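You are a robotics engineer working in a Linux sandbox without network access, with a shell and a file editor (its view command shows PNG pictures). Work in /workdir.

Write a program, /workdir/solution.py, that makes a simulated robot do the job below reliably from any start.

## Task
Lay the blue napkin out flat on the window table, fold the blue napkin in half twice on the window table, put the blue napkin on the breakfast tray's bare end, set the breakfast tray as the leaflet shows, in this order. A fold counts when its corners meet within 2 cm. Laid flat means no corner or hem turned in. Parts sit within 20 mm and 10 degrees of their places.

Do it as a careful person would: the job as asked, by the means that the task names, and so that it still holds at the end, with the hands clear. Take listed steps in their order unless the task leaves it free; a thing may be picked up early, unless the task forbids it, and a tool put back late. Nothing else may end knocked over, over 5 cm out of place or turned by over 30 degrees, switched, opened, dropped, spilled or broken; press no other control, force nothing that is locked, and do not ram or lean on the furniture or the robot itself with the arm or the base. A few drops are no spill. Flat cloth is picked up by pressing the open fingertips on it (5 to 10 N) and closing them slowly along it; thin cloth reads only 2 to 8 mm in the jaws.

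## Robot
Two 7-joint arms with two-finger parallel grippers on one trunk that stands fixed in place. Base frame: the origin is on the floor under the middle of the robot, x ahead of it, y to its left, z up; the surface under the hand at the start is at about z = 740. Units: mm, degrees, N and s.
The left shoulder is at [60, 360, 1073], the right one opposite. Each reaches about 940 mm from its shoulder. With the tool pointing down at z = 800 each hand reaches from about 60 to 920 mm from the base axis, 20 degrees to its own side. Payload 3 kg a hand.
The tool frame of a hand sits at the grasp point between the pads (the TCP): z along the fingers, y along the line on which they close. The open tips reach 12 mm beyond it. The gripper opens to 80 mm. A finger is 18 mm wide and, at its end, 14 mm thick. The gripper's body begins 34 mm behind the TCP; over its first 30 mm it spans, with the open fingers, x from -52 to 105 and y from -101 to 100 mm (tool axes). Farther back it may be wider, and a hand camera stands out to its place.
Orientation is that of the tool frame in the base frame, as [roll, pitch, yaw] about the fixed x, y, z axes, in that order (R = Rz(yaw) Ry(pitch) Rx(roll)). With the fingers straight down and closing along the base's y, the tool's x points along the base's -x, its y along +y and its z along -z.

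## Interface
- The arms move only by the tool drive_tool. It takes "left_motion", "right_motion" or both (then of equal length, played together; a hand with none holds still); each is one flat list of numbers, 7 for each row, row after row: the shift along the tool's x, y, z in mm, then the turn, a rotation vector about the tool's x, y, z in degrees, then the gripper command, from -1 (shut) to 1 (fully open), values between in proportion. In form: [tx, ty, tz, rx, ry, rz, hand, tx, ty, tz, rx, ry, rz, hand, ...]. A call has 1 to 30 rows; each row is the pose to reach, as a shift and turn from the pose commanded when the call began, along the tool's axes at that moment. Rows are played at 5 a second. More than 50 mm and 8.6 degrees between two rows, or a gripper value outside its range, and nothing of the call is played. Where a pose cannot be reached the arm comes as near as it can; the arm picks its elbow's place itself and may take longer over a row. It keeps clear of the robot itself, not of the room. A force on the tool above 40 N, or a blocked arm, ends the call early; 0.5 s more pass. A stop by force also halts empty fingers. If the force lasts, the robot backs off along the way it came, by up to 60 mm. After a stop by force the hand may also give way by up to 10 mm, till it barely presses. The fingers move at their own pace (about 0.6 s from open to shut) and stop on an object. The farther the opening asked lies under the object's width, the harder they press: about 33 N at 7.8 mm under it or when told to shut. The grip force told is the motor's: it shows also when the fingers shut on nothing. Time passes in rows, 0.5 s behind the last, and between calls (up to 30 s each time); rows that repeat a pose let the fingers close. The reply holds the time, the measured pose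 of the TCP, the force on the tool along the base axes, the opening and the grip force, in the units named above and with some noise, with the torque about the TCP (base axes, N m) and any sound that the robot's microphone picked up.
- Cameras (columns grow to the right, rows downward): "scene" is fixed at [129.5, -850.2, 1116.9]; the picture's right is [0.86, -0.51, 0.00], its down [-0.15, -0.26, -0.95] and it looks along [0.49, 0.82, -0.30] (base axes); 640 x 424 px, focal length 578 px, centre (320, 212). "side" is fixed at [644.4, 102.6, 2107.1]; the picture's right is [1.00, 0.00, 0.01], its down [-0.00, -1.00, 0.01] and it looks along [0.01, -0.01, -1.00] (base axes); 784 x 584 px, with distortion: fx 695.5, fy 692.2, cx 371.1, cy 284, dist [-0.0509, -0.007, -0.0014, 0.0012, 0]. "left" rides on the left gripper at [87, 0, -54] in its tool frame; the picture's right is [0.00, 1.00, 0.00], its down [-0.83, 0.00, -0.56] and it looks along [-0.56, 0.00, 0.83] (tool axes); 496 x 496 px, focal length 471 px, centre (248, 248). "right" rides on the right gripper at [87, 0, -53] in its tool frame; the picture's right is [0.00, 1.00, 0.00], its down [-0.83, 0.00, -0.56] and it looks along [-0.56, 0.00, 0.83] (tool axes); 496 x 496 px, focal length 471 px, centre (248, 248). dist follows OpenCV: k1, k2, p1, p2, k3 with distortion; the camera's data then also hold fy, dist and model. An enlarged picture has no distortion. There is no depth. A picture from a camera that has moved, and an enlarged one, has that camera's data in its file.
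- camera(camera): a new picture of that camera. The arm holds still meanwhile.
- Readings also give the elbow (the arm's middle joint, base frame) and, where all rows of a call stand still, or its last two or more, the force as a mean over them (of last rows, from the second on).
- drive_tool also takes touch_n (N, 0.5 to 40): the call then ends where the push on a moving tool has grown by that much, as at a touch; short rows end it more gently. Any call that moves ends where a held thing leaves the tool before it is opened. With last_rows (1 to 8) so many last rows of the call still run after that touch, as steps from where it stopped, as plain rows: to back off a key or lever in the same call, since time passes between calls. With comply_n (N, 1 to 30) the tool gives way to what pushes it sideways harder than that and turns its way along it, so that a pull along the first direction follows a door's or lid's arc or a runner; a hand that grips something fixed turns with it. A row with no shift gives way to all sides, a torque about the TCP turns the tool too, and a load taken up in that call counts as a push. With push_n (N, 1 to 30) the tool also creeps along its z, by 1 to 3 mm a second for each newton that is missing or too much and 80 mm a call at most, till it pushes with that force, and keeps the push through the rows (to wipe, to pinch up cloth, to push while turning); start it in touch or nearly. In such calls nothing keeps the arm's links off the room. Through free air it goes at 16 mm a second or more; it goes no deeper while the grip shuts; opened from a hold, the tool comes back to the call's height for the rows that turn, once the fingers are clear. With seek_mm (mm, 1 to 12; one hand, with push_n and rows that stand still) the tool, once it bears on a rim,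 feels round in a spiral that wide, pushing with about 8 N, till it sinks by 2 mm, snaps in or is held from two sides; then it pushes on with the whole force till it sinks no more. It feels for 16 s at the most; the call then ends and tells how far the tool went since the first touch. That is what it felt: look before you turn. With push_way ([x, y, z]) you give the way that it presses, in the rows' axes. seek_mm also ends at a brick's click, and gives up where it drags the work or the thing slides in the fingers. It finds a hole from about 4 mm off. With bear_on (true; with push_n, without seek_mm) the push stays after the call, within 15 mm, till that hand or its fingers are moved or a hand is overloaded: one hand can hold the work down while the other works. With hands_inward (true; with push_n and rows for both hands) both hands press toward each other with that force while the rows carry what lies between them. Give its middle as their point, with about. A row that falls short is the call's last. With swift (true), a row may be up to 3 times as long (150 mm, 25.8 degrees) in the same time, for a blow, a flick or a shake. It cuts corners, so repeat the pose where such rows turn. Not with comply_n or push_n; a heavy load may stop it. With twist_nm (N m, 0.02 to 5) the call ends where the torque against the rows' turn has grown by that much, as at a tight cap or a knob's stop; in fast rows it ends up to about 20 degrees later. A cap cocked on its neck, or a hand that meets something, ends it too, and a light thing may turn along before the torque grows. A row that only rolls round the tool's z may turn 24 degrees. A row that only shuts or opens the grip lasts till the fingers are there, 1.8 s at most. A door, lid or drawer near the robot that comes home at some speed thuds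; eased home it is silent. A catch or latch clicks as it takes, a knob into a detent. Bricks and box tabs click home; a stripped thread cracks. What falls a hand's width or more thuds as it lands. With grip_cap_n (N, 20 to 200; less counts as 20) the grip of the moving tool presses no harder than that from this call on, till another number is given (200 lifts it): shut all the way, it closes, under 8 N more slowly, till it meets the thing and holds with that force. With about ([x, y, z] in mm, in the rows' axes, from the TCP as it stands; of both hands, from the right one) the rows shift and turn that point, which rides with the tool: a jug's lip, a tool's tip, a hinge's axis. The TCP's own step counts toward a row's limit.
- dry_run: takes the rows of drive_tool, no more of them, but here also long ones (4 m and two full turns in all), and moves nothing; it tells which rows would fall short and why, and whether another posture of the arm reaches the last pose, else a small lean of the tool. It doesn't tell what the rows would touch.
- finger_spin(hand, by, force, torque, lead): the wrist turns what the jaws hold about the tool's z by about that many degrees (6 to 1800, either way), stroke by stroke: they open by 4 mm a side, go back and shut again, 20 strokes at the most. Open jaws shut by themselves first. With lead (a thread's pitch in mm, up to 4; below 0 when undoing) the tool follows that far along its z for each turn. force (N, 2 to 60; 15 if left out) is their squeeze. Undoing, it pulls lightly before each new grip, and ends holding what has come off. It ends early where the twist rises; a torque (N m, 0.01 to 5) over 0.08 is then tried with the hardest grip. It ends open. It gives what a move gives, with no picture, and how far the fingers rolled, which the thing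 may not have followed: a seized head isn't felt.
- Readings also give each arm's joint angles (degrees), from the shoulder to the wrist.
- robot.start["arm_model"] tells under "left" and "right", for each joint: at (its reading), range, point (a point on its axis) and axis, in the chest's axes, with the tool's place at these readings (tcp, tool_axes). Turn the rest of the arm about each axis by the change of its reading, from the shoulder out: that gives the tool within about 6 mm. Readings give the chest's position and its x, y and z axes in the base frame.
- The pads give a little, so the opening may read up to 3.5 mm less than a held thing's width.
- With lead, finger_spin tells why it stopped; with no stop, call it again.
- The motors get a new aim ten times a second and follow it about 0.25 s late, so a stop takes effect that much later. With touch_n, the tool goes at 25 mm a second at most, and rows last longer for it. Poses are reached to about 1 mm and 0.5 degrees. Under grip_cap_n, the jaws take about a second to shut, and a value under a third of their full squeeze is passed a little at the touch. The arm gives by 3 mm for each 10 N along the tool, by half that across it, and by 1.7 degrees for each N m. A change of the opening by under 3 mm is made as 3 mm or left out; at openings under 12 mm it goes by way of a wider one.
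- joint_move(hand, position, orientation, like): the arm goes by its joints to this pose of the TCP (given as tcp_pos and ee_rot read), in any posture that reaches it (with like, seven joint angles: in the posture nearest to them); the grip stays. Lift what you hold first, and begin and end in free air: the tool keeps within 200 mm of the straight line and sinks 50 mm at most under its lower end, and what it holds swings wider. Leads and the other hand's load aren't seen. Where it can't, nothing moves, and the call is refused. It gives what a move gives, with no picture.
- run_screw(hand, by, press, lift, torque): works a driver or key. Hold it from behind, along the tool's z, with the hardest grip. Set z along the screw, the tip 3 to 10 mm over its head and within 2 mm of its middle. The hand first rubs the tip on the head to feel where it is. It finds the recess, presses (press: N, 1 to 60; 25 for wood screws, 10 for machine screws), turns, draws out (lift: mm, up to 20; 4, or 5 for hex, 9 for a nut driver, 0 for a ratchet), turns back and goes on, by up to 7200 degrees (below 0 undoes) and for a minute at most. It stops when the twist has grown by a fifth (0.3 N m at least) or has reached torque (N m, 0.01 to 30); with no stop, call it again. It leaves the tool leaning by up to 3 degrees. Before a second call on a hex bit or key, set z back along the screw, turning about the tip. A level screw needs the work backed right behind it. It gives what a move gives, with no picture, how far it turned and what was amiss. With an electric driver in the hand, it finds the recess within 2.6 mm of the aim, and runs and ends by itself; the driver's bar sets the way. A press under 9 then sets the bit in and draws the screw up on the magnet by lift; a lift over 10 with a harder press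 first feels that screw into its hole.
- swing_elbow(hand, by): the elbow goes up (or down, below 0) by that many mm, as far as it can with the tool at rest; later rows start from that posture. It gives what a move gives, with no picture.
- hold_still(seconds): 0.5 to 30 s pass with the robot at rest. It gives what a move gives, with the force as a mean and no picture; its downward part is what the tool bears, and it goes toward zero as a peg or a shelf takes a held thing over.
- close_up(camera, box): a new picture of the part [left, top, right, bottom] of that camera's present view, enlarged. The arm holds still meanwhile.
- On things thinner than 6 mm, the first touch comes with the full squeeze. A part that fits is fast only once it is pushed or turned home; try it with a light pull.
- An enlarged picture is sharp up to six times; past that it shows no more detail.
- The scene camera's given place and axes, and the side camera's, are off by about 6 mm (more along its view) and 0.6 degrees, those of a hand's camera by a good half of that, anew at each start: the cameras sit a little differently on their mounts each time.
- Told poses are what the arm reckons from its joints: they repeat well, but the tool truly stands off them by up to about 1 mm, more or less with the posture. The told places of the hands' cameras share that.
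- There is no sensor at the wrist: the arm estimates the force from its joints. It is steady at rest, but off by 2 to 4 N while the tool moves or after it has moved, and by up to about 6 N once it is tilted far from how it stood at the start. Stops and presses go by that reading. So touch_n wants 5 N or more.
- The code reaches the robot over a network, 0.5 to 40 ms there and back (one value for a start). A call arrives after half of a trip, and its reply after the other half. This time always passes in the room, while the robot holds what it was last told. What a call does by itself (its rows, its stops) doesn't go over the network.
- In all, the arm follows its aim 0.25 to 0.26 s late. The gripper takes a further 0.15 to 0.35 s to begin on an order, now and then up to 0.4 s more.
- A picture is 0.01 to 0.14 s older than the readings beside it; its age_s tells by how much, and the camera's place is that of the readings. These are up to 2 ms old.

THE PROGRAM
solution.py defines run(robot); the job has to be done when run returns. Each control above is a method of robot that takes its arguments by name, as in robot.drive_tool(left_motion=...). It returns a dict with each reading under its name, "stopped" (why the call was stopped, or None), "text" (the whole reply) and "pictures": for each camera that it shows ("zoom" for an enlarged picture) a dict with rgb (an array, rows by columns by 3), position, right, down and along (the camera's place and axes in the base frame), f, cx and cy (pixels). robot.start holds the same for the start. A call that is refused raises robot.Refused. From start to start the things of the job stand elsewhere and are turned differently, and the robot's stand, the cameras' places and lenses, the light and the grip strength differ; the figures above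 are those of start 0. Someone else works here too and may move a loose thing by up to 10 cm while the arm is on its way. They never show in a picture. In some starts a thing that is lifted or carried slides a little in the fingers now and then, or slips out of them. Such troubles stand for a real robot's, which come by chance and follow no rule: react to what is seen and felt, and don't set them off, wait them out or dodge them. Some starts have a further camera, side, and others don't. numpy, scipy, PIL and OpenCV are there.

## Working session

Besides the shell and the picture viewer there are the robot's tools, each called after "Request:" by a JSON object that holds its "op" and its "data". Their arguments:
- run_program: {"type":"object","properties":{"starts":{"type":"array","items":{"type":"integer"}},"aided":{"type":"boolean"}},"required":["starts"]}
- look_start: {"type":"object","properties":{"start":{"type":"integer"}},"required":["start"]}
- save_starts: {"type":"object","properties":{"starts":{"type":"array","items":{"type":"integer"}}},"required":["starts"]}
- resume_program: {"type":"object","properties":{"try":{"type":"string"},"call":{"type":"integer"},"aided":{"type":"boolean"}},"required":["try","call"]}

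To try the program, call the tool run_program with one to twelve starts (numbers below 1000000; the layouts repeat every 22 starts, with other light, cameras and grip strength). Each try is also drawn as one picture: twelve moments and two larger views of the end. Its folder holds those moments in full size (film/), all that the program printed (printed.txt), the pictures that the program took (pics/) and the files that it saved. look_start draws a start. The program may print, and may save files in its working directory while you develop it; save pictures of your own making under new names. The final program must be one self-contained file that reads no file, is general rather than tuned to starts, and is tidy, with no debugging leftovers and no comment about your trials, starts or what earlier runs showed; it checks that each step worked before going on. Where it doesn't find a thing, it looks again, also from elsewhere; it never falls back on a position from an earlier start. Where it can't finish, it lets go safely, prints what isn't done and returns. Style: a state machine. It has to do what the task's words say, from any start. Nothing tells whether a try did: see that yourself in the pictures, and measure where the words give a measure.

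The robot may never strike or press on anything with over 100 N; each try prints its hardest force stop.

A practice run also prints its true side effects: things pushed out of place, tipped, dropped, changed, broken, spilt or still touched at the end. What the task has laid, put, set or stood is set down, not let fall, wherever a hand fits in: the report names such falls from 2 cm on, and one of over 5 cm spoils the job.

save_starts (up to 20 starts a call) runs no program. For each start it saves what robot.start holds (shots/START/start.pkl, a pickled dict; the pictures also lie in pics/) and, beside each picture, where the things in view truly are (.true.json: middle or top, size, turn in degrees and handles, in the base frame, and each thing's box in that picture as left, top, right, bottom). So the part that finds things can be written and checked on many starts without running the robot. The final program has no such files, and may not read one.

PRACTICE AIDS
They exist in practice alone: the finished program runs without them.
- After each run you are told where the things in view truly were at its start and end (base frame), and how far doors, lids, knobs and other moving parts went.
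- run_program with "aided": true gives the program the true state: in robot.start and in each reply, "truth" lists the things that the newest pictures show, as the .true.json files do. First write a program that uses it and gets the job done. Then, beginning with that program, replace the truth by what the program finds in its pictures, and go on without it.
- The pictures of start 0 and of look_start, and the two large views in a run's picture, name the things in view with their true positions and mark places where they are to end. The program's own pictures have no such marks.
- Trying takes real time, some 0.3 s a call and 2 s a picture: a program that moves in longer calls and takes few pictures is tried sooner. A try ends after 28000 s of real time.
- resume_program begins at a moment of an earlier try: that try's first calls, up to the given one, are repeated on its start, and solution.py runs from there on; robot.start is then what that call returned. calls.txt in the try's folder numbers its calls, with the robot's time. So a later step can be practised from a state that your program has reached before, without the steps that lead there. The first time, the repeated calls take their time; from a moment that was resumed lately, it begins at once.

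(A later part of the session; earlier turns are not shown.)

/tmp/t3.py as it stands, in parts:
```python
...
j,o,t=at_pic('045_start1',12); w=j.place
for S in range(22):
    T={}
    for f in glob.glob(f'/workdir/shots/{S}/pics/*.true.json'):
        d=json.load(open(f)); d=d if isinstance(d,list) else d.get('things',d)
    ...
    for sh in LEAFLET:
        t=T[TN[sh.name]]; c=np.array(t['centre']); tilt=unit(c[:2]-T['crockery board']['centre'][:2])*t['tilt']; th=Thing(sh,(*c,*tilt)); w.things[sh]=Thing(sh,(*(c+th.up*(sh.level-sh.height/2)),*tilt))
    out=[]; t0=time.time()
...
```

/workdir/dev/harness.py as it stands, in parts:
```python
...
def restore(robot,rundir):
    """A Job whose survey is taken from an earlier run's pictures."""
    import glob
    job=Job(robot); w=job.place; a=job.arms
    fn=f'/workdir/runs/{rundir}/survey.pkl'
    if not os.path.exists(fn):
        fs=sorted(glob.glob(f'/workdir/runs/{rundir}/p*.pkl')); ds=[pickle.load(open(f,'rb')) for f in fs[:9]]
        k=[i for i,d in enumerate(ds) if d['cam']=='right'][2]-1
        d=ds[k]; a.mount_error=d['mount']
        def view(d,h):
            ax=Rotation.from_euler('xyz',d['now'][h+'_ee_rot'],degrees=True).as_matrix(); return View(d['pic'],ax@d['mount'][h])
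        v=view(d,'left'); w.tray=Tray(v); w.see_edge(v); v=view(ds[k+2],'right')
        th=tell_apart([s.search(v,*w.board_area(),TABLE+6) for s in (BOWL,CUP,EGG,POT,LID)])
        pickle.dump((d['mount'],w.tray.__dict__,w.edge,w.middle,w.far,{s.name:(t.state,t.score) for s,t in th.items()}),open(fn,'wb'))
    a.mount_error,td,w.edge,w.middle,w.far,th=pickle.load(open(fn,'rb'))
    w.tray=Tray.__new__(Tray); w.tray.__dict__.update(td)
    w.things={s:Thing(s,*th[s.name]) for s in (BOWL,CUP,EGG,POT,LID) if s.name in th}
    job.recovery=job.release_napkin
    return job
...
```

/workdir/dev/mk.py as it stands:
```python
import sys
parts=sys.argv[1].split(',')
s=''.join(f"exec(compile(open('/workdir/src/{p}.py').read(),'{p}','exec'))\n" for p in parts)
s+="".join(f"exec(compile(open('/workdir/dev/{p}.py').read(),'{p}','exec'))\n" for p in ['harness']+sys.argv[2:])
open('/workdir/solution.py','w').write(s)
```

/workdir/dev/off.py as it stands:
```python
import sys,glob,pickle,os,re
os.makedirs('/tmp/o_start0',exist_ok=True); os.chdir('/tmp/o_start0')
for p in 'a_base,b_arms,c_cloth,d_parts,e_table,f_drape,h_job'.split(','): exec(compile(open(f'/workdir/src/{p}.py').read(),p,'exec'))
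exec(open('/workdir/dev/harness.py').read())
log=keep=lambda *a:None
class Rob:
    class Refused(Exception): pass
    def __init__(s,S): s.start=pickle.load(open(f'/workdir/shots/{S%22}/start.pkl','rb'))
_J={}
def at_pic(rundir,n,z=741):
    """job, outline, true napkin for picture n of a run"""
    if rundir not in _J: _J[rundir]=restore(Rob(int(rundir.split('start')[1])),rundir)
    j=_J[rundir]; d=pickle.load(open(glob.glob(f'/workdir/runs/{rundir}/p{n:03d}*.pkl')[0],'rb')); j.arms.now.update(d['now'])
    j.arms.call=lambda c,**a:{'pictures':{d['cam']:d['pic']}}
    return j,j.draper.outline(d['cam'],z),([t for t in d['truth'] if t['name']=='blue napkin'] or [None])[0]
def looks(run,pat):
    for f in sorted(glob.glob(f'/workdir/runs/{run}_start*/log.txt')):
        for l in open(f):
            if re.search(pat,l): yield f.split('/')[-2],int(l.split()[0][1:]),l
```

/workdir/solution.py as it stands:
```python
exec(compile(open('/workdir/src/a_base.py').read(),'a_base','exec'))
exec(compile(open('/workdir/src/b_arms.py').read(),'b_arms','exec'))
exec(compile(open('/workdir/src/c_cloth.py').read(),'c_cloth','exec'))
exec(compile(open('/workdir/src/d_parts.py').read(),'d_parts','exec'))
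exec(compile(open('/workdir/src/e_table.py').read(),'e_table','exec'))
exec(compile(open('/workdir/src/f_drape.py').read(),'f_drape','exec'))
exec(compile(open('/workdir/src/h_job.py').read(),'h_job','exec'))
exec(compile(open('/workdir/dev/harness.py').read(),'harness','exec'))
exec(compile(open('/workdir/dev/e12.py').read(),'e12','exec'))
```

```bash
cd /workdir && cat src/e_table.py
```

```text
# ---------------------------------------------------------------- the workplace

Zone = namedtuple("Zone", "hand pose low high")


class Workplace:
    """What is known of the table: its front edge, the tray with its mats, and the crockery."""

    BOARD = 22.0

    def __init__(self, arms):
        self.arms = arms
        self.tray = None
        self.mats = {}
        self.things = {}
        self.edge = self.middle = self.far = None

    def lookout(self, hand):
        """Where a hand waits out of the way, with its side of the table in view."""
        return Pose((490, self.tray.centre[1] - 10, 1100) if hand == "left" else (470, self.middle - 320, 1120))

    def rise(self, *hands):
        """Lifts the hands to where they can swing freely."""
        poses = {hand: self.arms.pose(hand) for hand in hands}
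        routes = {hand: [pose.placed(at(pose.p, TABLE + 230))] for hand, pose in poses.items() if pose.p[2] < TABLE + 220}
        if routes:
            self.arms.move(routes)

    def untwist(self, *hands):
        """Brings empty hands to their lookouts with the arms in their usual postures."""
        self.rise(*hands)
        for hand in [hand for hand in sorted(hands, reverse=True) if not self.arms.swing(hand, self.lookout(hand))]:
            self.arms.swing(hand, self.lookout(hand).moved(vec(80, 60 * SIDE[hand], -40)))

    def approach(self, goals, opening):
        """Takes empty hands to their goals by a way above everything on the table; one after the
        other where they would be in each other's way."""
        arms = self.arms

        def route(hand):
            here, goal = arms.pose(hand), goals[hand]
            safe = TABLE + 115 if norm((goal.p - here.p)[:2]) > 40 else 0
            return [here.raised(max(0, safe - here.p[2])), goal.raised(max(0, safe - goal.p[2])), goal]

        def astray():
            return [hand for hand in goals if norm(arms.pose(hand).p - goals[hand].p) > 12
                    or norm(arms.pose(hand).axes - goals[hand].axes) > 0.2 or abs(arms.opening[hand] - opening) > 1]

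        self.untwist(*filter(arms.twisted, goals))
        routes = {hand: route(hand) for hand in astray()}
        if len(routes) == 2 and all(map(arms.apart, *arms.rows_along(routes, 220, 0).values())):
            arms.move(routes, opening=dict.fromkeys(routes, opening))
        for _ in range(2):
            for hand in sorted(astray(), key=lambda hand: SIDE[hand] * (arms.pose(hand).p[1] - goals[hand].p[1])):
                arms.move({hand: route(hand)}, opening={hand: opening})

    def withdraw(self, *hands, **poses):
        self.approach({hand: poses.get(hand) or self.lookout(hand) for hand in hands}, 80)

    def clearance(self, pose, openings, obstacles, load=None):
        """The least distance from a hand at any of the openings, and from what it carries, to the things around."""
        body = pose.carry(HAND_BODY)
        points = np.vstack([body] + [pose.carry(finger(opening, side)) for opening in openings for side in (-1, 1)])
        floor = np.where(body[:, 0] < self.edge - 12, 0, TABLE + np.where(body[:, 1] < self.middle - 165, self.BOARD, 8))
        room = min((body[:, 2] - floor).min(), self.far + 10 - points[:, 0].max(), self.tray.rim_gap(points))
        if load:
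            points = np.vstack([points, load.points()])
        return min([room] + [thing.gap(points) for thing in obstacles])

    def floor(self, xy):
        return Tray.FLOOR if self.tray.covers(xy) else TABLE

    @property
    def lane(self):
        """The middle of the free part of the table between the crockery and the tray."""
        crockery = max([self.middle - 185] + [thing.place[1] + thing.shape.radius for thing in self.others()])
        return min((crockery + self.tray.low[1]) / 2, self.middle + 25)

    def see_tray(self):
        view = self.arms.look("left")
        tray = Tray(view)
        if not (300 < tray.length < 430 and 200 < tray.width < 300):
            raise Setback("the tray is not wholly in sight")
        self.tray = tray
        return view

    def see_edge(self, view):
        """The table's front edge: where the dark floor gives way to the underside of the light top."""
        top = TopView(view, (380, self.tray.low[1] - 100), (self.tray.low[0] - 8, self.tray.high[1]), TABLE - 30)
        light = np.median(top.sample(view.channels[..., 0]), 1)
        rise = (light[8:] - light[:-8]) * top.seen.mean(1).round()[:-8]
        self.edge = float(top.xy[np.argmax(rise) + 4, 0, 0])
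        self.middle, self.far = self.tray.low[1] - 200, self.tray.high[0] + 35

    def bare_end(self):
        return self.tray.point((113, 0))

    def zones(self, attempt=0):
        """The crockery's side, the middle of the table, the tray and the tray's end with the mats,
        each with the pose to see it from; that is another one at each attempt."""
        aside = vec(*((0, 0, 0), (70, -45, -40), (35, 60, -20))[attempt % 3])
        near, far, tray = self.edge, self.far - 20, self.tray
        mats = np.array([tray.point(local) for local in itertools.product((190, 375), (-125, 125))])
        return [Zone(hand, pose.moved(aside), np.array(low), np.array(high)) for hand, pose, low, high in (
            ("right", self.lookout("right"), (near, self.middle - 530), (far, self.middle - 110)),
            ("left", Pose((near, self.middle + 10, 1120)), (near, self.middle - 190), (far, tray.low[1] + 20)),
            ("left", self.lookout("left"), tray.low - 30, tray.high + 30),
            ("left", self.lookout("left"), mats.min(0), mats.max(0)))]

    def view(self, zone):
        self.withdraw(*HANDS, **{zone.hand: zone.pose})
        return self.arms.look(zone.hand, block(*zip(zone.low, zone.high), (TABLE, TABLE + 60)))

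    def see_mats(self, zone):
        """The leaflet puts the bowl on the big mat, the egg cup on the small mat at the tray's end
        and the butter pot on the other."""
        view = self.view(zone)
        big, *smalls = (shape.search(view, zone.low, zone.high, Tray.FLOOR, sink=0.5, tilting=0) for shape in (BIG_MAT, *SMALL_MATS))
        smalls = sorted(sum(smalls, []), key=lambda mat: -mat.score)
        smalls = smalls[:1] + [mat for mat in smalls if norm(mat.place - smalls[0].place) > 45][:1]
        log('mats', [(I(m.place), round(m.score, 2)) for m in big[:1] + smalls]) #D
        if not big or len(smalls) < 2:
            raise Setback("the mats are not all in sight")
        inner, outer = sorted((self.tray.local(mat.place[:2]) for mat in smalls), key=lambda local: local[0])
        self.mats = {BOWL: self.tray.local(max(big, key=lambda mat: mat.score).place[:2]), CUP: outer, POT: inner}

    def see_crockery(self, zone):
        """Looks for the parts that should be in a zone and for those that are missing."""
        view, choices = self.view(zone), []
        for shape in [shape for shape in LEAFLET if not self.covered(shape)]:
            known = self.things.get(shape)
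            if known is None or ((zone.low < known.place[:2]) & (known.place[:2] < zone.high)).all():
                again = known and shape.fit(view, self.things.pop(shape).state, play=3, sink=5)
                fits = [again] if again and again.score > 0.38 else []
                if not fits or again.score < min(known.score, 0.6) - 0.12:
                    fits += shape.search(view, zone.low, zone.high, TABLE + 6)
                choices.append(fits)
        found = tell_apart([[fit for fit in fits if self.vacant(fit)] for fits in choices])
        self.things.update(found)
        log('crockery', *[show(t) for t in found.values()]) #D

    def others(self, *shapes):
        return [thing for shape, thing in self.things.items() if shape not in shapes]

    def vacant(self, thing):
        """Whether no other part is known to be where this one seems to be."""
        return all(norm(thing.place - other.place) > 24 for other in self.others(thing.shape, PARTNER.get(thing.shape)))

    def stacked(self, shape):
        """Whether the part and its partner are one on the other."""
        pair = [self.things.get(part) for part in (shape, PARTNER.get(shape))]
        return all(pair) and norm((pair[0].place - pair[1].place)[:2]) < 18

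    def covered(self, shape):
        return shape not in SEAT_HEIGHTS and self.stacked(shape)

    def goal(self, shape):
        """The part as the leaflet wants it."""
        if shape in SEAT_HEIGHTS:
            return shape.standing(self.things[PARTNER[shape]].place, Tray.FLOOR + SEAT_HEIGHTS[shape])
        return shape.standing(self.tray.point(self.mats[shape]), Tray.FLOOR)

    def is_set(self, shape):
        if shape not in self.things or not self.mats or (shape in SEAT_HEIGHTS and not self.is_set(PARTNER[shape])):
            return False
        thing = self.things[shape]
        error = thing.place - self.goal(shape).place
        return norm(error[:2]) < (9 if shape in SEAT_HEIGHTS else 12) and abs(error[2]) < 7 and norm(thing.tilt) < 8

    def rests(self, thing):
        """Free places in the middle of the table, where both hands reach. A part that lies on its side
        may be put there lying, with its top toward the left shoulder."""
        middle = np.clip(self.middle, -60, 70)
        spots = [spot for spot in (vec(self.edge + x, middle + y) for y in (0, 70, -50) for x in (135, 75, 205))
                 if spot[1] < self.tray.low[1] - 75 and all(norm(spot - other.place[:2]) > 115 for other in self.others(thing.shape))]
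        goals = [thing.shape.standing(spot, TABLE) for spot in spots[:2]]
        if thing.is_lying():
            for spot in spots[:1]:
                turn = self.arms.bearing("left", spot) + 180 - azimuth(thing.tilt)
                goals.append(thing.shape.lying(spot, TABLE, azimuth(thing.tilt) + 30 * round(turn / 30)))
        return goals


# ---------------------------------------------------------------- handling the crockery

Grip = namedtuple("Grip", "height radius wall opening width force")
GRIPS = {
    BOWL: Grip(height=52, radius=49.4, wall=9, opening=36, width=3.5, force=200),
    CUP: Grip(height=40, radius=0, wall=0, opening=68, width=48, force=200),
    EGG: Grip(height=31, radius=0, wall=0, opening=62, width=42, force=20),
    POT: Grip(height=35, radius=0, wall=0, opening=70, width=50, force=200),
    LID: Grip(height=29, radius=0, wall=0, opening=38, width=17, force=200),
}


class Hold:
    """A thing and the pose of the hand that has it."""

    def __init__(self, pose, thing):
        self.pose, self.thing = pose, thing

    def thing_at(self, pose):
        turn = pose.axes @ self.pose.axes.T
        return Thing(self.thing.shape, (*(pose.p + turn @ (self.thing.place - self.pose.p)), *slope(turn @ self.thing.up)))

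    def pose_for(self, goal, yaw_change):
        """The pose that makes the thing stand like `goal`."""
        turn = goal.axes @ spin(yaw_change) @ self.thing.axes.T
        return Pose.from_axes(goal.place + turn @ (self.pose.p - self.thing.place), turn @ self.pose.axes,
                              self.pose.yaw + yaw_change)


class Handler:
    """Picks up, carries and sets down crockery with one hand."""

    HOVER = 55.0
    WORST = 35.0

    def __init__(self, hand, workplace):
        self.hand, self.place, self.arms = hand, workplace, workplace.arms
        self.hold = None
        self.failures = []

    def move(self, *route, **options):
        return self.arms.move({self.hand: route}, **options)

    def awkwardness(self, pose, thing):
        """Infinite for a pose out of reach or without room; large where the hand comes near to something."""
        arms, hand, opening = self.arms, self.hand, GRIPS[thing.shape].opening
        if not (arms.reachable(hand, pose) and arms.reachable(hand, pose.raised(self.HOVER))):
            return np.inf
        obstacles = [other for other in self.place.others(thing.shape) if norm((other.place - thing.place)[:2]) > 18]
        tips = pose.carry(block((-9, 9), (-opening / 2 - 14, opening / 2 + 14), (12,)))
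        room = min(self.place.clearance(pose, [opening], obstacles), thing.gap(pose.carry(HAND_BODY)) + 8,
                   tips[:, 2].min() - thing.points()[:, 2].min() + 8)
        roll = abs(pose.yaw - arms.bearing(hand, pose.p) + 20 * SIDE[hand])
        return max(0, 14 - room) ** 2 / 14 + 0.1 * norm(pose.lean) + 0.01 * roll if room > 1 else np.inf

    def grasps(self, thing):
        grip, bearing = GRIPS[thing.shape], self.arms.bearing(self.hand, thing.place)
        step, most = (180, 90) if thing.is_lying() else (15, 28 + norm(thing.tilt))
        yaws = azimuth(thing.tilt) + np.arange(-540, 541, step)
        slants = np.arange(6.5, most, 6.5)
        for yaw, slant, side in itertools.product(yaws[np.abs(yaws - bearing + 45 * SIDE[self.hand]) < 150],
                                                  (0, *slants, *-slants), (-1, 1) if grip.radius else (0,)):
            radial = heading(yaw + 90) * side
            local = Pose(at(radial * grip.radius, grip.height - thing.shape.level), yaw, heading(yaw) * slant - radial * grip.wall)
            pose = Pose.from_axes(thing.place + thing.axes @ local.p, thing.axes @ local.axes, yaw)
            if norm(pose.lean) < 60:
                yield pose

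    def setting(self, hold, goal, yaw_changes=range(-210, 211, 30)):
        """The cost of the best pose in which to set the held thing down like `goal`, and that pose."""
        poses = [(hold.pose_for(goal, change), change) for change in yaw_changes]
        return min(((self.awkwardness(pose, goal) + 0.01 * abs(change), pose) for pose, change in poses), key=lambda choice: choice[0])

    def plan(self, thing, goals, limit=WORST, near=None):
        """The first of the goals that the thing can be taken to, with the grasp that serves best for
        both ends of the way; or None."""
        def cost(pose):
            doubt = sum(norm(pose.axes - failed.axes) < 0.5 and norm(pose.p - failed.p) < 30 for failed in self.failures)
            return self.awkwardness(pose, thing) + 5 * doubt + (2.5 * norm(pose.axes - near.axes) if near else 0)

        choices = sorted(((cost(pose), pose) for pose in self.grasps(thing)), key=lambda choice: choice[0])
        for goal in goals:
            best, least = None, limit
            for first, pose in choices:
                if first < least:
                    total = first + self.setting(Hold(pose, thing), goal)[0]
                    if total < least:
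                        best, least = pose, total
            if best:
                log('plan', self.hand, I([*best.p, best.yaw, *best.lean]), round(least, 1), 'to', I(goal.state)) #D
                return goal, best
        return None

    def see(self, view, thing, **limits):
        """The thing in a close picture, at its expected place or moved."""
        shape = thing.shape
        fits = [shape.fit(view, thing.state, play=5, **limits)]
        if fits[0].score < 0.55:
            floor = np.clip(thing.points()[:, 2].min(), TABLE + 6, None)
            fits += shape.search(view, thing.place[:2] - 110, thing.place[:2] + 110, floor, **limits)
        best = max(filter(self.place.vacant, fits), key=lambda fit: fit.score, default=None)
        log('see', show(best)) #D
        if best is None or best.score < 0.38:
            del self.place.things[shape]
            raise Setback(f"the {shape.name} is not where it was")
        self.place.things[shape] = best
        return best

    @staticmethod
    def way_up(pose):
        """The steepest direction in which the fingers can leave without moving sideways."""
        return unit(vec(0, 0, 1) - pose.axes[2, 1] * pose.axes[:, 1])

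    def aim(self, thing, goals, plan):
        """Hovers over the grasp and looks, till what it sees agrees with the plan."""
        for _ in range(4):
            aimed = plan[1]
            self.place.approach({self.hand: aimed.moved(self.way_up(aimed) * self.HOVER)}, 80)
            thing = self.see(self.arms.look(self.hand), thing, sink=10)
            plan = self.plan(thing, goals(thing), self.WORST + 5, aimed)
            if plan is None:
                raise Setback(f"there is no room to grasp the {thing.shape.name}")
            if norm(aimed.p - plan[1].p) < 14 and norm(aimed.axes - plan[1].axes) < 0.35:
                return thing, *plan
        raise Setback(f"the {thing.shape.name} is not seen the same way twice")

    def pick(self, thing, grasp):
        arms, hand, shape, grip = self.arms, self.hand, thing.shape, GRIPS[thing.shape]
        self.failures.append(grasp)
        self.move(grasp.moved(self.way_up(grasp) * 42), opening={hand: grip.opening}, dwell=1, grip_cap_n=grip.force)
        self.move(grasp, ease=0, touch_n=9)
        if norm(arms.pose(hand).p - grasp.p) > 5:
            self.move(arms.pose(hand).moved(self.way_up(grasp) * self.HOVER))
            raise Setback(f"the fingers met something at the {shape.name}")
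        arms.grip([hand], [grip.width + 6, 0, 0])
        log('grasped', shape.name, arms.width(hand), show(thing)) #D
        del self.place.things[shape]
        lateral = arms.pose(hand).axes[:, 1]
        shift = 0 if grip.radius else lateral * ((arms.pose(hand).p - thing.at_height(grip.height)) @ lateral)
        self.hold = Hold(arms.pose(hand), Thing(shape, (*(thing.place + shift), *thing.tilt)))
        self.check("was missed")
        self.failures.pop()

    def check(self, mishap="has slipped out"):
        shape = self.hold.thing.shape
        if not max(0.6, GRIPS[shape].width - 7) < self.arms.width(self.hand) < GRIPS[shape].width + 5:
            self.let_go()
            raise Setback(f"the {shape.name} {mishap}")

    def let_go(self):
        arms, grip, self.hold = self.arms, GRIPS[self.hold.thing.shape], None
        wide = max(grip.width, arms.width(self.hand))
        arms.grip([self.hand], [wide + 4, wide + 4, max(grip.opening, wide + 8)])
        here = arms.pose(self.hand)
        self.move(here.moved(self.way_up(here) * self.HOVER), speed=120, grip_cap_n=200)

    def steer(self, *route, **options):
        """Moves the held thing and makes sure that it has come along."""
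        stop = self.move(*route, **options)
        if stop and "left the tool" in stop:
            self.let_go()
            raise Setback("the part has slipped out")
        self.check()
        if norm(self.arms.pose(self.hand).p - route[-1].p) > 8:
            raise Setback(f"the hand has not got through: {stop}")

    def carry(self, end, rise):
        """Brings the thing to `rise` mm over where it is to be set down, as low as the things between allow."""
        hold, start = self.hold, self.arms.pose(self.hand)
        for level in TABLE + np.arange(36, 150, 10):
            lifted, over = (pose.raised(max(least, level - hold.thing_at(pose).points()[:, 2].min()))
                            for pose, least in ((start, 16), (end, rise)))
            way = [lifted.toward(over, t) for t in np.linspace(0.08, 0.92, 20)]
            if min(self.place.clearance(pose, [self.arms.width(self.hand)], self.place.others(), hold.thing_at(pose)) for pose in way) > 10:
                break
        log('carry level', level) #D
        self.steer(lifted, over, speed=130, ease=2)

    def put(self, goal):
        """Sets the held thing down by touch; a seat is looked at first, and again if the thing stops high."""
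        arms, hand, shape = self.arms, self.hand, goal.shape
        seated = shape in SEAT_HEIGHTS and self.place.tray.covers(goal.place)
        cost, end = self.setting(self.hold, goal)
        self.carry(end, 46 if seated else 20)
        for attempt in range(3 if seated else 1):
            if seated:
                self.steer(end.raised(46), speed=100)
                view = arms.look(hand)
                view.hide(self.hold.thing_at(arms.pose(hand)).points())
                support = self.place.things[PARTNER[shape]]
                self.see(view, support.shape.standing(support.place, Tray.FLOOR), sink=1.5, tilting=0)
                if not self.place.is_set(support.shape):
                    raise Setback(f"the {support.shape.name} has left its mat")
                end = end.moved(self.place.goal(shape).place - self.hold.thing_at(end).place)
            self.steer(*([end.raised(26)] if seated else []), end.raised(12), speed=80)
            self.move(end.raised(-2.5), speed=10, ease=0, touch_n=6)
            log('down', shape.name, round(arms.pose(hand).p[2] - end.p[2], 1)) #D
            if arms.pose(hand).p[2] - end.p[2] < (3.5 if shape is LID else 9):
                break
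        self.place.things[shape] = Thing(shape, (*self.hold.thing_at(end).place, *goal.tilt))
        self.let_go()
        log('put', show(self.place.things[shape])) #D

    def put_aside(self):
        """Frees the hand of whatever it still holds."""
        if self.hold:
            self.check()
            rests = self.place.rests(self.hold.thing)
            self.put(min(rests, key=lambda goal: self.setting(self.hold, goal)[0]))

    def transfer(self, shape, goals, limit=WORST):
        """Takes the part to the first that it can of `goals(thing)`; tells whether there was any."""
        thing = self.place.things[shape]
        plan = self.plan(thing, goals(thing), limit)
        if plan:
            self.place.withdraw(OTHER[self.hand])
            thing, goal, grasp = self.aim(thing, goals, plan)
            self.pick(thing, grasp)
            self.put(goal)
        return bool(plan)
```

```bash
cd /workdir && cat src/h_job.py
```

```text
# ---------------------------------------------------------------- the job

class Job:
    """A state machine: each state is a method that acts, checks the result and gives the next state.
    After a setback it goes on with `self.recovery`."""

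    MOST_VISITS = 80

    def __init__(self, robot):
        self.arms = Arms(robot)
        self.place = Workplace(self.arms)
        self.draper = Draper(self.place)
        self.left, self.right = (Handler(hand, self.place) for hand in HANDS)
        self.troubles = (Setback, robot.Refused)
        self.visits = Counter()
        self.recovery = self.survey
        self.outline = self.sheet = self.tip = self.part = None
        self.turned = self.napkin_set = False
        self.folds = self.stalls = self.slides = self.strokes = self.tries = self.best_area = self.searches = 0

    def run(self, state):
        while state:
            name = state.__name__
            self.visits[name] += 1
            if self.visits[name] > self.MOST_VISITS:
                return self.give_up()
            if dev_stop(self, name): return #D
            try:
                state = state()
            except self.troubles as trouble:
                log('SETBACK', trouble, hands()) #D
                print(f"{name}: {trouble}")
                state = self.recovery

    def give_up(self):
        for release in (self.left.put_aside, self.right.put_aside, self.draper.put_down, self.finish):
            try:
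                release()
            except self.troubles as trouble:
                print(f"give_up: {trouble}")
        steps = [("lay the napkin out flat", self.folds > 0), ("fold the napkin twice", self.folds == 2),
                 ("put the napkin on the tray", self.napkin_set)]
        steps += [(f"set the {shape.name} in its place", self.place.is_set(shape)) for shape in LEAFLET]
        print("Not done:", "; ".join(step for step, done in steps if not done) or "the last check")

    def finish(self):
        if self.place.edge and not any(map(self.draper.holds, HANDS)):
            self.place.withdraw(*HANDS)

    def survey(self):
        arms, place = self.arms, self.place
        aside = (0, 120, -120)[(self.visits["survey"] - 1) % 3]
        arms.move({hand: [Pose((450, 330 * SIDE[hand] + aside, 1150))] for hand in HANDS})
        for hand in HANDS:
            arms.calibrate(hand)
        place.see_edge(place.see_tray())
        place.withdraw(*HANDS)
        for hand in HANDS:
            arms.calibrate(hand)
        place.see_edge(place.see_tray())
        for attempt in range(3):
            if len(place.things) < len(LEAFLET):
                place.see_crockery(place.zones(attempt)[0])
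        log('survey edge', place.edge, 'mid', round(place.middle), 'lane', round(place.lane)) #D
        self.recovery = self.release_napkin
        return self.inspect_napkin

    # ------------------------------------------------------------ napkin

    def inspect_napkin(self):
        self.outline = self.draper.overview()
        return self.judge_napkin

    def inspect_tray(self):
        self.outline = self.draper.tray_view()
        return self.judge_napkin

    def judge_napkin(self):
        sheet = self.sheet = Sheet(self.outline)
        log('TRAY' if self.place.tray.covers(sheet.centre) else f'LOOK {self.folds}', sheet_text(sheet), cloth()) #D
        if self.folds == 2 and sheet.is_square():
            if self.place.tray.covers(sheet.centre):
                return self.settle_napkin
            return self.move_napkin if self.turned else self.turn_square
        if self.folds == 1 and sheet.is_strip():
            return self.fold_again if sheet.size[0] > sheet.size[1] else self.turn_strip
        hanging = self.outline.points[:, 0].min() < self.place.edge and self.slides < 2
        if hanging and self.folds and not self.place.tray.covers(sheet.centre):
            return self.pull_in
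        self.folds = 0
        if hanging:
            return self.slide_napkin
        if sheet.is_flat():
            return self.fold_once
        if sheet.size.min() < CLOTH - 15:
            return self.take_hem
        near, far = sheet.cuts[[0, 3]].max(), sheet.cuts[[1, 2]].max()
        if far > 13 and far > near:
            self.tip = sheet.corners[3 if sheet.cuts[1] > sheet.cuts[2] else 0]
            return self.take_corner
        return self.smooth_corner if 11 < near < 60 and self.strokes < 2 else self.take_hem

    def slide_napkin(self):
        self.slides += 1
        far = [hem for hem in self.outline.hems() if hem.inward[0] < -0.8 and hem.length > 225]
        if not far:
            return self.take_hem
        self.draper.slide(far[0])
        return self.inspect_napkin

    def pull_in(self):
        self.slides += 1
        self.draper.pull_in(self.sheet)
        return self.inspect_napkin

    def smooth_corner(self):
        self.strokes += 1
        self.draper.smooth(self.sheet, max((0, 3), key=lambda index: self.sheet.cuts[index]))
        return self.inspect_napkin

    def take_hem(self):
        """Lifting the napkin by a hem frees what is turned in on the opposite side."""
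        area = len(self.outline.points)
        self.stalls = 0 if area > 1.02 * self.best_area else self.stalls + 1
        self.best_area = max(area, self.best_area)
        hems = [hem for hem in self.outline.hems() if hem.length > (200 if area > 0.55 * CLOTH ** 2 else 290)
                and abs(hem.inward[0]) > 0.7 and min(hem.left[0], hem.right[0]) > self.place.edge]
        hems.sort(key=lambda hem: -hem.length + 12 * hem.inward[0])
        log('hems', [(round(h.length), round(azimuth(h.inward))) for h in hems], 'stalls', self.stalls) #D
        if self.stalls < 2:
            for hem in hems[::-1] if self.stalls else hems:
                if self.draper.take_hem(self.outline, hem):
                    return self.lay_toward if hem.inward[0] > 0 else self.lay_away
        return self.take_corner

    def take_corner(self):
        """Takes the tip that is known to be a corner, or else the likeliest tips in turn."""
        spots = self.outline.tips() + [Spot(self.outline.points.mean(0) + vec(0, 30), vec(0, -1))]
        if self.tip is None:
            first = (self.visits["take_corner"] - 1) % min(3, len(spots))
            spots = spots[first:] + spots[:first]
        else:
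            spots.sort(key=lambda spot: norm(spot.point - self.tip) > 45)
        self.tries = self.stalls = self.best_area = 0
        if not self.draper.pinch_rim("left", spots):
            raise Setback("the pinch has missed the napkin")
        return self.draw_out

    def draw_out(self):
        """A napkin that hangs from a corner is long, and the opposite corner trails. If that lies
        doubled, the napkin is drawn again with a twist."""
        from_corner = self.tip is not None
        self.draper.draw_out((0, 65, -55)[self.tries])
        self.outline = self.draper.watch()
        self.tip, length = self.draper.trailing_tip(self.outline)
        spots = self.draper.side_spots(self.outline, self.tip)
        doubled = self.outline.wedge(self.tip, 100)[0] < 70
        spread = bool(spots) and norm(spots[0].point - self.tip) > 140 and not doubled
        log('drawn span', round(length), 'wedge', round(self.outline.wedge(self.tip, 100)[0]), 'side', round(norm(spots[0].point - self.tip)) if spots else 0, hands(), cloth()) #D
        self.tries += 1
        if length < (322 if from_corner and (doubled or self.tries > 1) else 352):
            return self.release_napkin
        if not spread and self.tries < 3:
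            return self.draw_out
        self.tries = 0
        return self.take_side if spread or (length > 352 and not doubled) else self.release_napkin

    def take_side(self):
        spot = self.draper.pinch_rim("right", self.draper.side_spots(self.outline, self.tip), turn=45)
        if spot is None:
            self.outline = self.draper.watch()
            return self.again(self.take_side)
        log('side', round(norm(spot.point - self.tip)), I(spot.point)) #D
        self.tries, self.tip = 0, None
        self.draper.open_up()
        return self.take_neighbour

    def take_neighbour(self):
        if self.draper.pinch_rim("right", self.draper.neighbour_spots(self.draper.watch()), turn=50):
            return self.lay_toward
        return self.again(self.take_neighbour)

    def again(self, state):
        self.tries += 1
        return state if self.tries < 3 else self.release_napkin

    def lay_toward(self):
        self.slides = self.strokes = 0
        self.draper.lay_toward()
        return self.inspect_napkin

    def lay_away(self):
        self.slides = self.strokes = 0
        self.draper.lay_away()
        return self.inspect_napkin

    def release_napkin(self):
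        self.draper.put_down()
        return self.inspect_napkin

    def fold_once(self):
        self.draper.fold(self.sheet)
        self.folds, self.slides, self.tip = 1, 0, None
        return self.inspect_napkin

    def turn_strip(self):
        self.draper.crease(self.sheet, HANDS)
        self.draper.turn(self.sheet)
        return self.inspect_napkin

    def fold_again(self):
        self.draper.fold(self.sheet)
        self.folds, self.slides, self.turned = 2, 0, False
        return self.inspect_napkin

    def turn_square(self):
        self.draper.crease(self.sheet, ["left"])
        self.draper.turn_round(self.sheet)
        self.turned = True
        return self.inspect_napkin

    def move_napkin(self):
        self.place.withdraw(*HANDS)
        self.place.see_tray()
        self.draper.shift(self.sheet, self.place.bare_end())
        return self.inspect_tray

    def settle_napkin(self):
        """Slides the napkin to the middle of the bare end, square with the tray."""
        self.place.see_tray()
        goal, angle = self.place.bare_end(), azimuth(self.place.tray.along) - azimuth(self.sheet.along)
        self.napkin_set = norm(self.sheet.centre - goal) < (12 if self.napkin_set else 8) and abs(angle) < 6
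        if self.napkin_set:
            self.recovery = self.release_part
            return self.finish if all(map(self.place.is_set, LEAFLET)) else self.inspect_setting
        self.draper.shove(self.sheet, {"left": vec(0, 0)}, goal, angle)
        return self.inspect_tray if self.recovery == self.release_napkin else self.inspect_setting

    # ------------------------------------------------------------ crockery

    def inspect_setting(self):
        place = self.place
        place.withdraw(*HANDS)
        place.see_tray()
        if place.mats:
            place.see_crockery(place.zones()[3])
        else:
            place.see_mats(place.zones(self.visits["inspect_setting"] - 1)[3])
        return self.choose_part

    def choose_part(self):
        due = [shape for shape in LEAFLET if not self.place.is_set(shape)]
        if not due:
            return self.review
        if due[0] not in self.place.things or (len(self.place.things) < len(LEAFLET) and self.searches < 2):
            return self.find_parts
        self.searches, self.part = 0, due[0]
        return self.uncover_part if self.place.covered(self.part) else self.set_part

    def find_parts(self):
        for zone in self.place.zones(self.searches)[:3]:
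            if len(self.place.things) < len(LEAFLET):
                self.place.see_crockery(zone)
        self.searches += 1
        return self.choose_part if self.searches < 7 else self.give_up

    def set_part(self):
        """The left hand sets the part in its place. What it cannot get at is first put in the middle of the table."""
        place, shape = self.place, self.part
        ways = [(self.left, True, Handler.WORST), (self.left, False, Handler.WORST), (self.right, False, Handler.WORST)]
        if place.things[shape].place[1] < place.middle - 110:
            place.see_crockery(place.zones()[0])
            ways = [(self.left, True, 8), ways[2], ways[0], ways[1]]
        if shape not in place.things:
            return self.find_parts
        for handler, final, limit in ways:
            if handler.transfer(shape, (lambda _: [place.goal(shape)]) if final else place.rests, limit):
                return self.inspect_setting if final else self.choose_part
        del place.things[shape]
        raise Setback(f"neither hand can take the {shape.name}")

    def uncover_part(self):
        if not self.left.transfer(PARTNER[self.part], self.place.rests):
            raise Setback(f"the {self.part.name} cannot be freed")
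        return self.inspect_setting

    def release_part(self):
        self.left.put_aside()
        self.right.put_aside()
        return self.inspect_setting

    def review(self):
        """The napkin has to be in its place still."""
        self.sheet = Sheet(self.draper.tray_view())
        log('REVIEW', sheet_text(self.sheet), cloth()) #D
        self.napkin_set = self.napkin_set and self.sheet.size.min() > CLOTH / 2 - 20
        return self.settle_napkin if self.sheet.size.min() > CLOTH / 2 - 20 else self.give_up


def run(robot):
    job = Job(robot)
    job.run(job.survey)
```

```bash
cd /workdir && sed -i "s/tilt=unit(c\[:2\]-T\['crockery board'\]\['centre'\]\[:2\])/tilt=unit(c[:2]-vec(710,y0-310))/" /tmp/t3.py && sed -i 's/\*w.board_area(),TABLE+6/w.zones()[0].low,w.zones()[0].high,TABLE+6/' dev/harness.py && time python /tmp/t3.py 2>&1 | tail -40
```

```text
0 100 D6.1 0.5/6.0 0.3/2.9 D3.0 D4.4 1.8s | 1 50 2.0/2.1 D6.2 0.3/2.8 0.4/2.8 0.3/0.2 2.6s
2 -50 2.0/2.1 3.5/8.1 0.3/4.4 0.4/2.8 0.3/0.2 2.8s | 3 50 2.0/2.1 1.7/6.0 0.3/2.8 0.4/2.8 D6.0 3.1s
4 150 D4.0 0.7/5.9 0.2/2.9 D3.0 D1.7 2.2s | 5 100 D6.1 D6.1 0.3/2.9 0.4/2.8 D1.7 2.0s
6 50 2.0/2.1 0.5/6.0 0.3/2.8 0.4/2.8 D4.3 2.6s | 7 50 2.0/2.1 2.2/6.0 0.3/2.8 D4.9 0.3/0.2 2.7s
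8 50 2.0/2.1 4.8/6.0 0.3/2.8 D4.3 0.3/0.2 2.4s | 9 150 D3.2 0.4/5.9 0.2/2.9 0.3/2.9 D0.5 1.9s
10 100 D6.1 1.0/6.0 0.3/2.9 D3.1 D4.4 1.6s | Traceback (most recent call last):
  File "/tmp/t3.py", line 9, in <module>
    y0=T['breakfast tray']['centre'][1]-325
       ~^^^^^^^^^^^^^^^^^^
KeyError: 'breakfast tray'
real	0m26.296s
user	0m26.265s
sys	0m0.112s
```

```bash
cd /workdir && python - <<'E'
s=open('/tmp/t3.py').read()
s=s.replace("for f in glob.glob(f'/workdir/shots/{S}/pics/*.true.json'):","for f in glob.glob(f'/workdir/shots/{S}/pics/*.true.json')+glob.glob(f'/workdir/shots/{S+22}/pics/*.true.json'):")
s=s.replace("    y0=T['breakfast tray']","    if 'breakfast tray' not in T or any(n not in T for n in TN.values()): print(S,'missing'); continue\n    y0=T['breakfast tray']")
s=s.replace("for S in range(22):","for S in range(11,22):")
open('/tmp/t3.py','w').write(s)
E
time python /tmp/t3.py 2>&1 | tail -40; python dev/mk.py a_base,b_arms,c_cloth,d_parts,e_table,f_drape,h_job e13
```

```text
11 100 D6.1 0.4/6.0 0.3/2.9 D3.1 D6.0 1.8s
12 50 2.0/2.1 0.4/6.0 0.3/2.8 D5.0 0.3/0.2 3.0s | 13 150 D3.2 0.7/5.9 0.2/2.9 D3.1 D0.4 2.0s
14 50 2.0/2.1 3.2/6.0 0.3/2.8 0.4/2.8 D5.9 2.9s | 15 150 D3.2 4.1/5.9 0.2/2.9 0.3/2.9 D0.5 2.1s
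16 150 D3.3 D7.3 0.2/2.9 D3.0 D1.8 1.7s | 17 150 D3.2 4.7/5.9 0.2/2.9 D4.8 D3.1 2.4s
18 50 2.0/2.1 0.3/6.0 0.3/2.8 0.4/2.8 0.3/0.2 2.9s | 19 50 2.0/2.1 D6.2 0.3/2.8 D3.0 0.3/0.2 2.4s
20 -50 2.0/2.1 0.6/8.1 0.3/4.4 D4.4 0.3/0.2 2.4s | 21 100 D6.1 0.5/6.0 0.3/2.9 D3.0 D3.1 1.9s
-50 egg (690, -350) r_G r_G r_G r_G r_G r_G r_G r_G
-50 egg (660, -50) l_G G G G G G l_G l_G
-50 egg (820, 80) X X X G G G X X
-50 egg (700, 250) G G G G G G G l_G
-50 egg cup (690, -350) r^G r_l^G r^G r^G r^G r^G r^G r^G
-50 egg cup (660, -50) l_l^G l^G l^G l^G l^G l^G l_l^G l_l^G
-50 egg cup (820, 80) X X X l_l^G l^G l^G X X
-50 egg cup (700, 250) G G G G G G G l_l^G
-50 butter pot (690, -350) r_G r_G r^G r_G r^G r_G r^G r_G
-50 butter pot (660, -50) l_G G G G G G l_G l_G
-50 butter pot (820, 80) X X X l_G G G X X
-50 butter pot (700, 250) G G G G G G G l_G
150 egg (690, -150) r_G r_G G G G r_G r_G r_G
150 egg (660, 150) G G G G G G G l_G
150 egg (820, 280) X l_G G G G G G X
150 egg (700, 450) G l_G G G G G G G
150 egg cup (690, -150) r^G r_l^G G l^G G r^G r^G r^G
150 egg cup (660, 150) G l^G G l^G G l^G G l_l^G
150 egg cup (820, 280) l_G l_l^G G l_l^G G l^G G l_l^G
150 egg cup (700, 450) G G G G G G G l^G
150 butter pot (690, -150) r_G r_G G G G r_G r_G r_G
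150 butter pot (660, 150) G G G G G G G l_G
150 butter pot (820, 280) l_G l_G G l_G G G l_G l_G
150 butter pot (700, 450) G G G G G G G G
real	0m49.762s
user	0m49.168s
sys	0m0.117s
```

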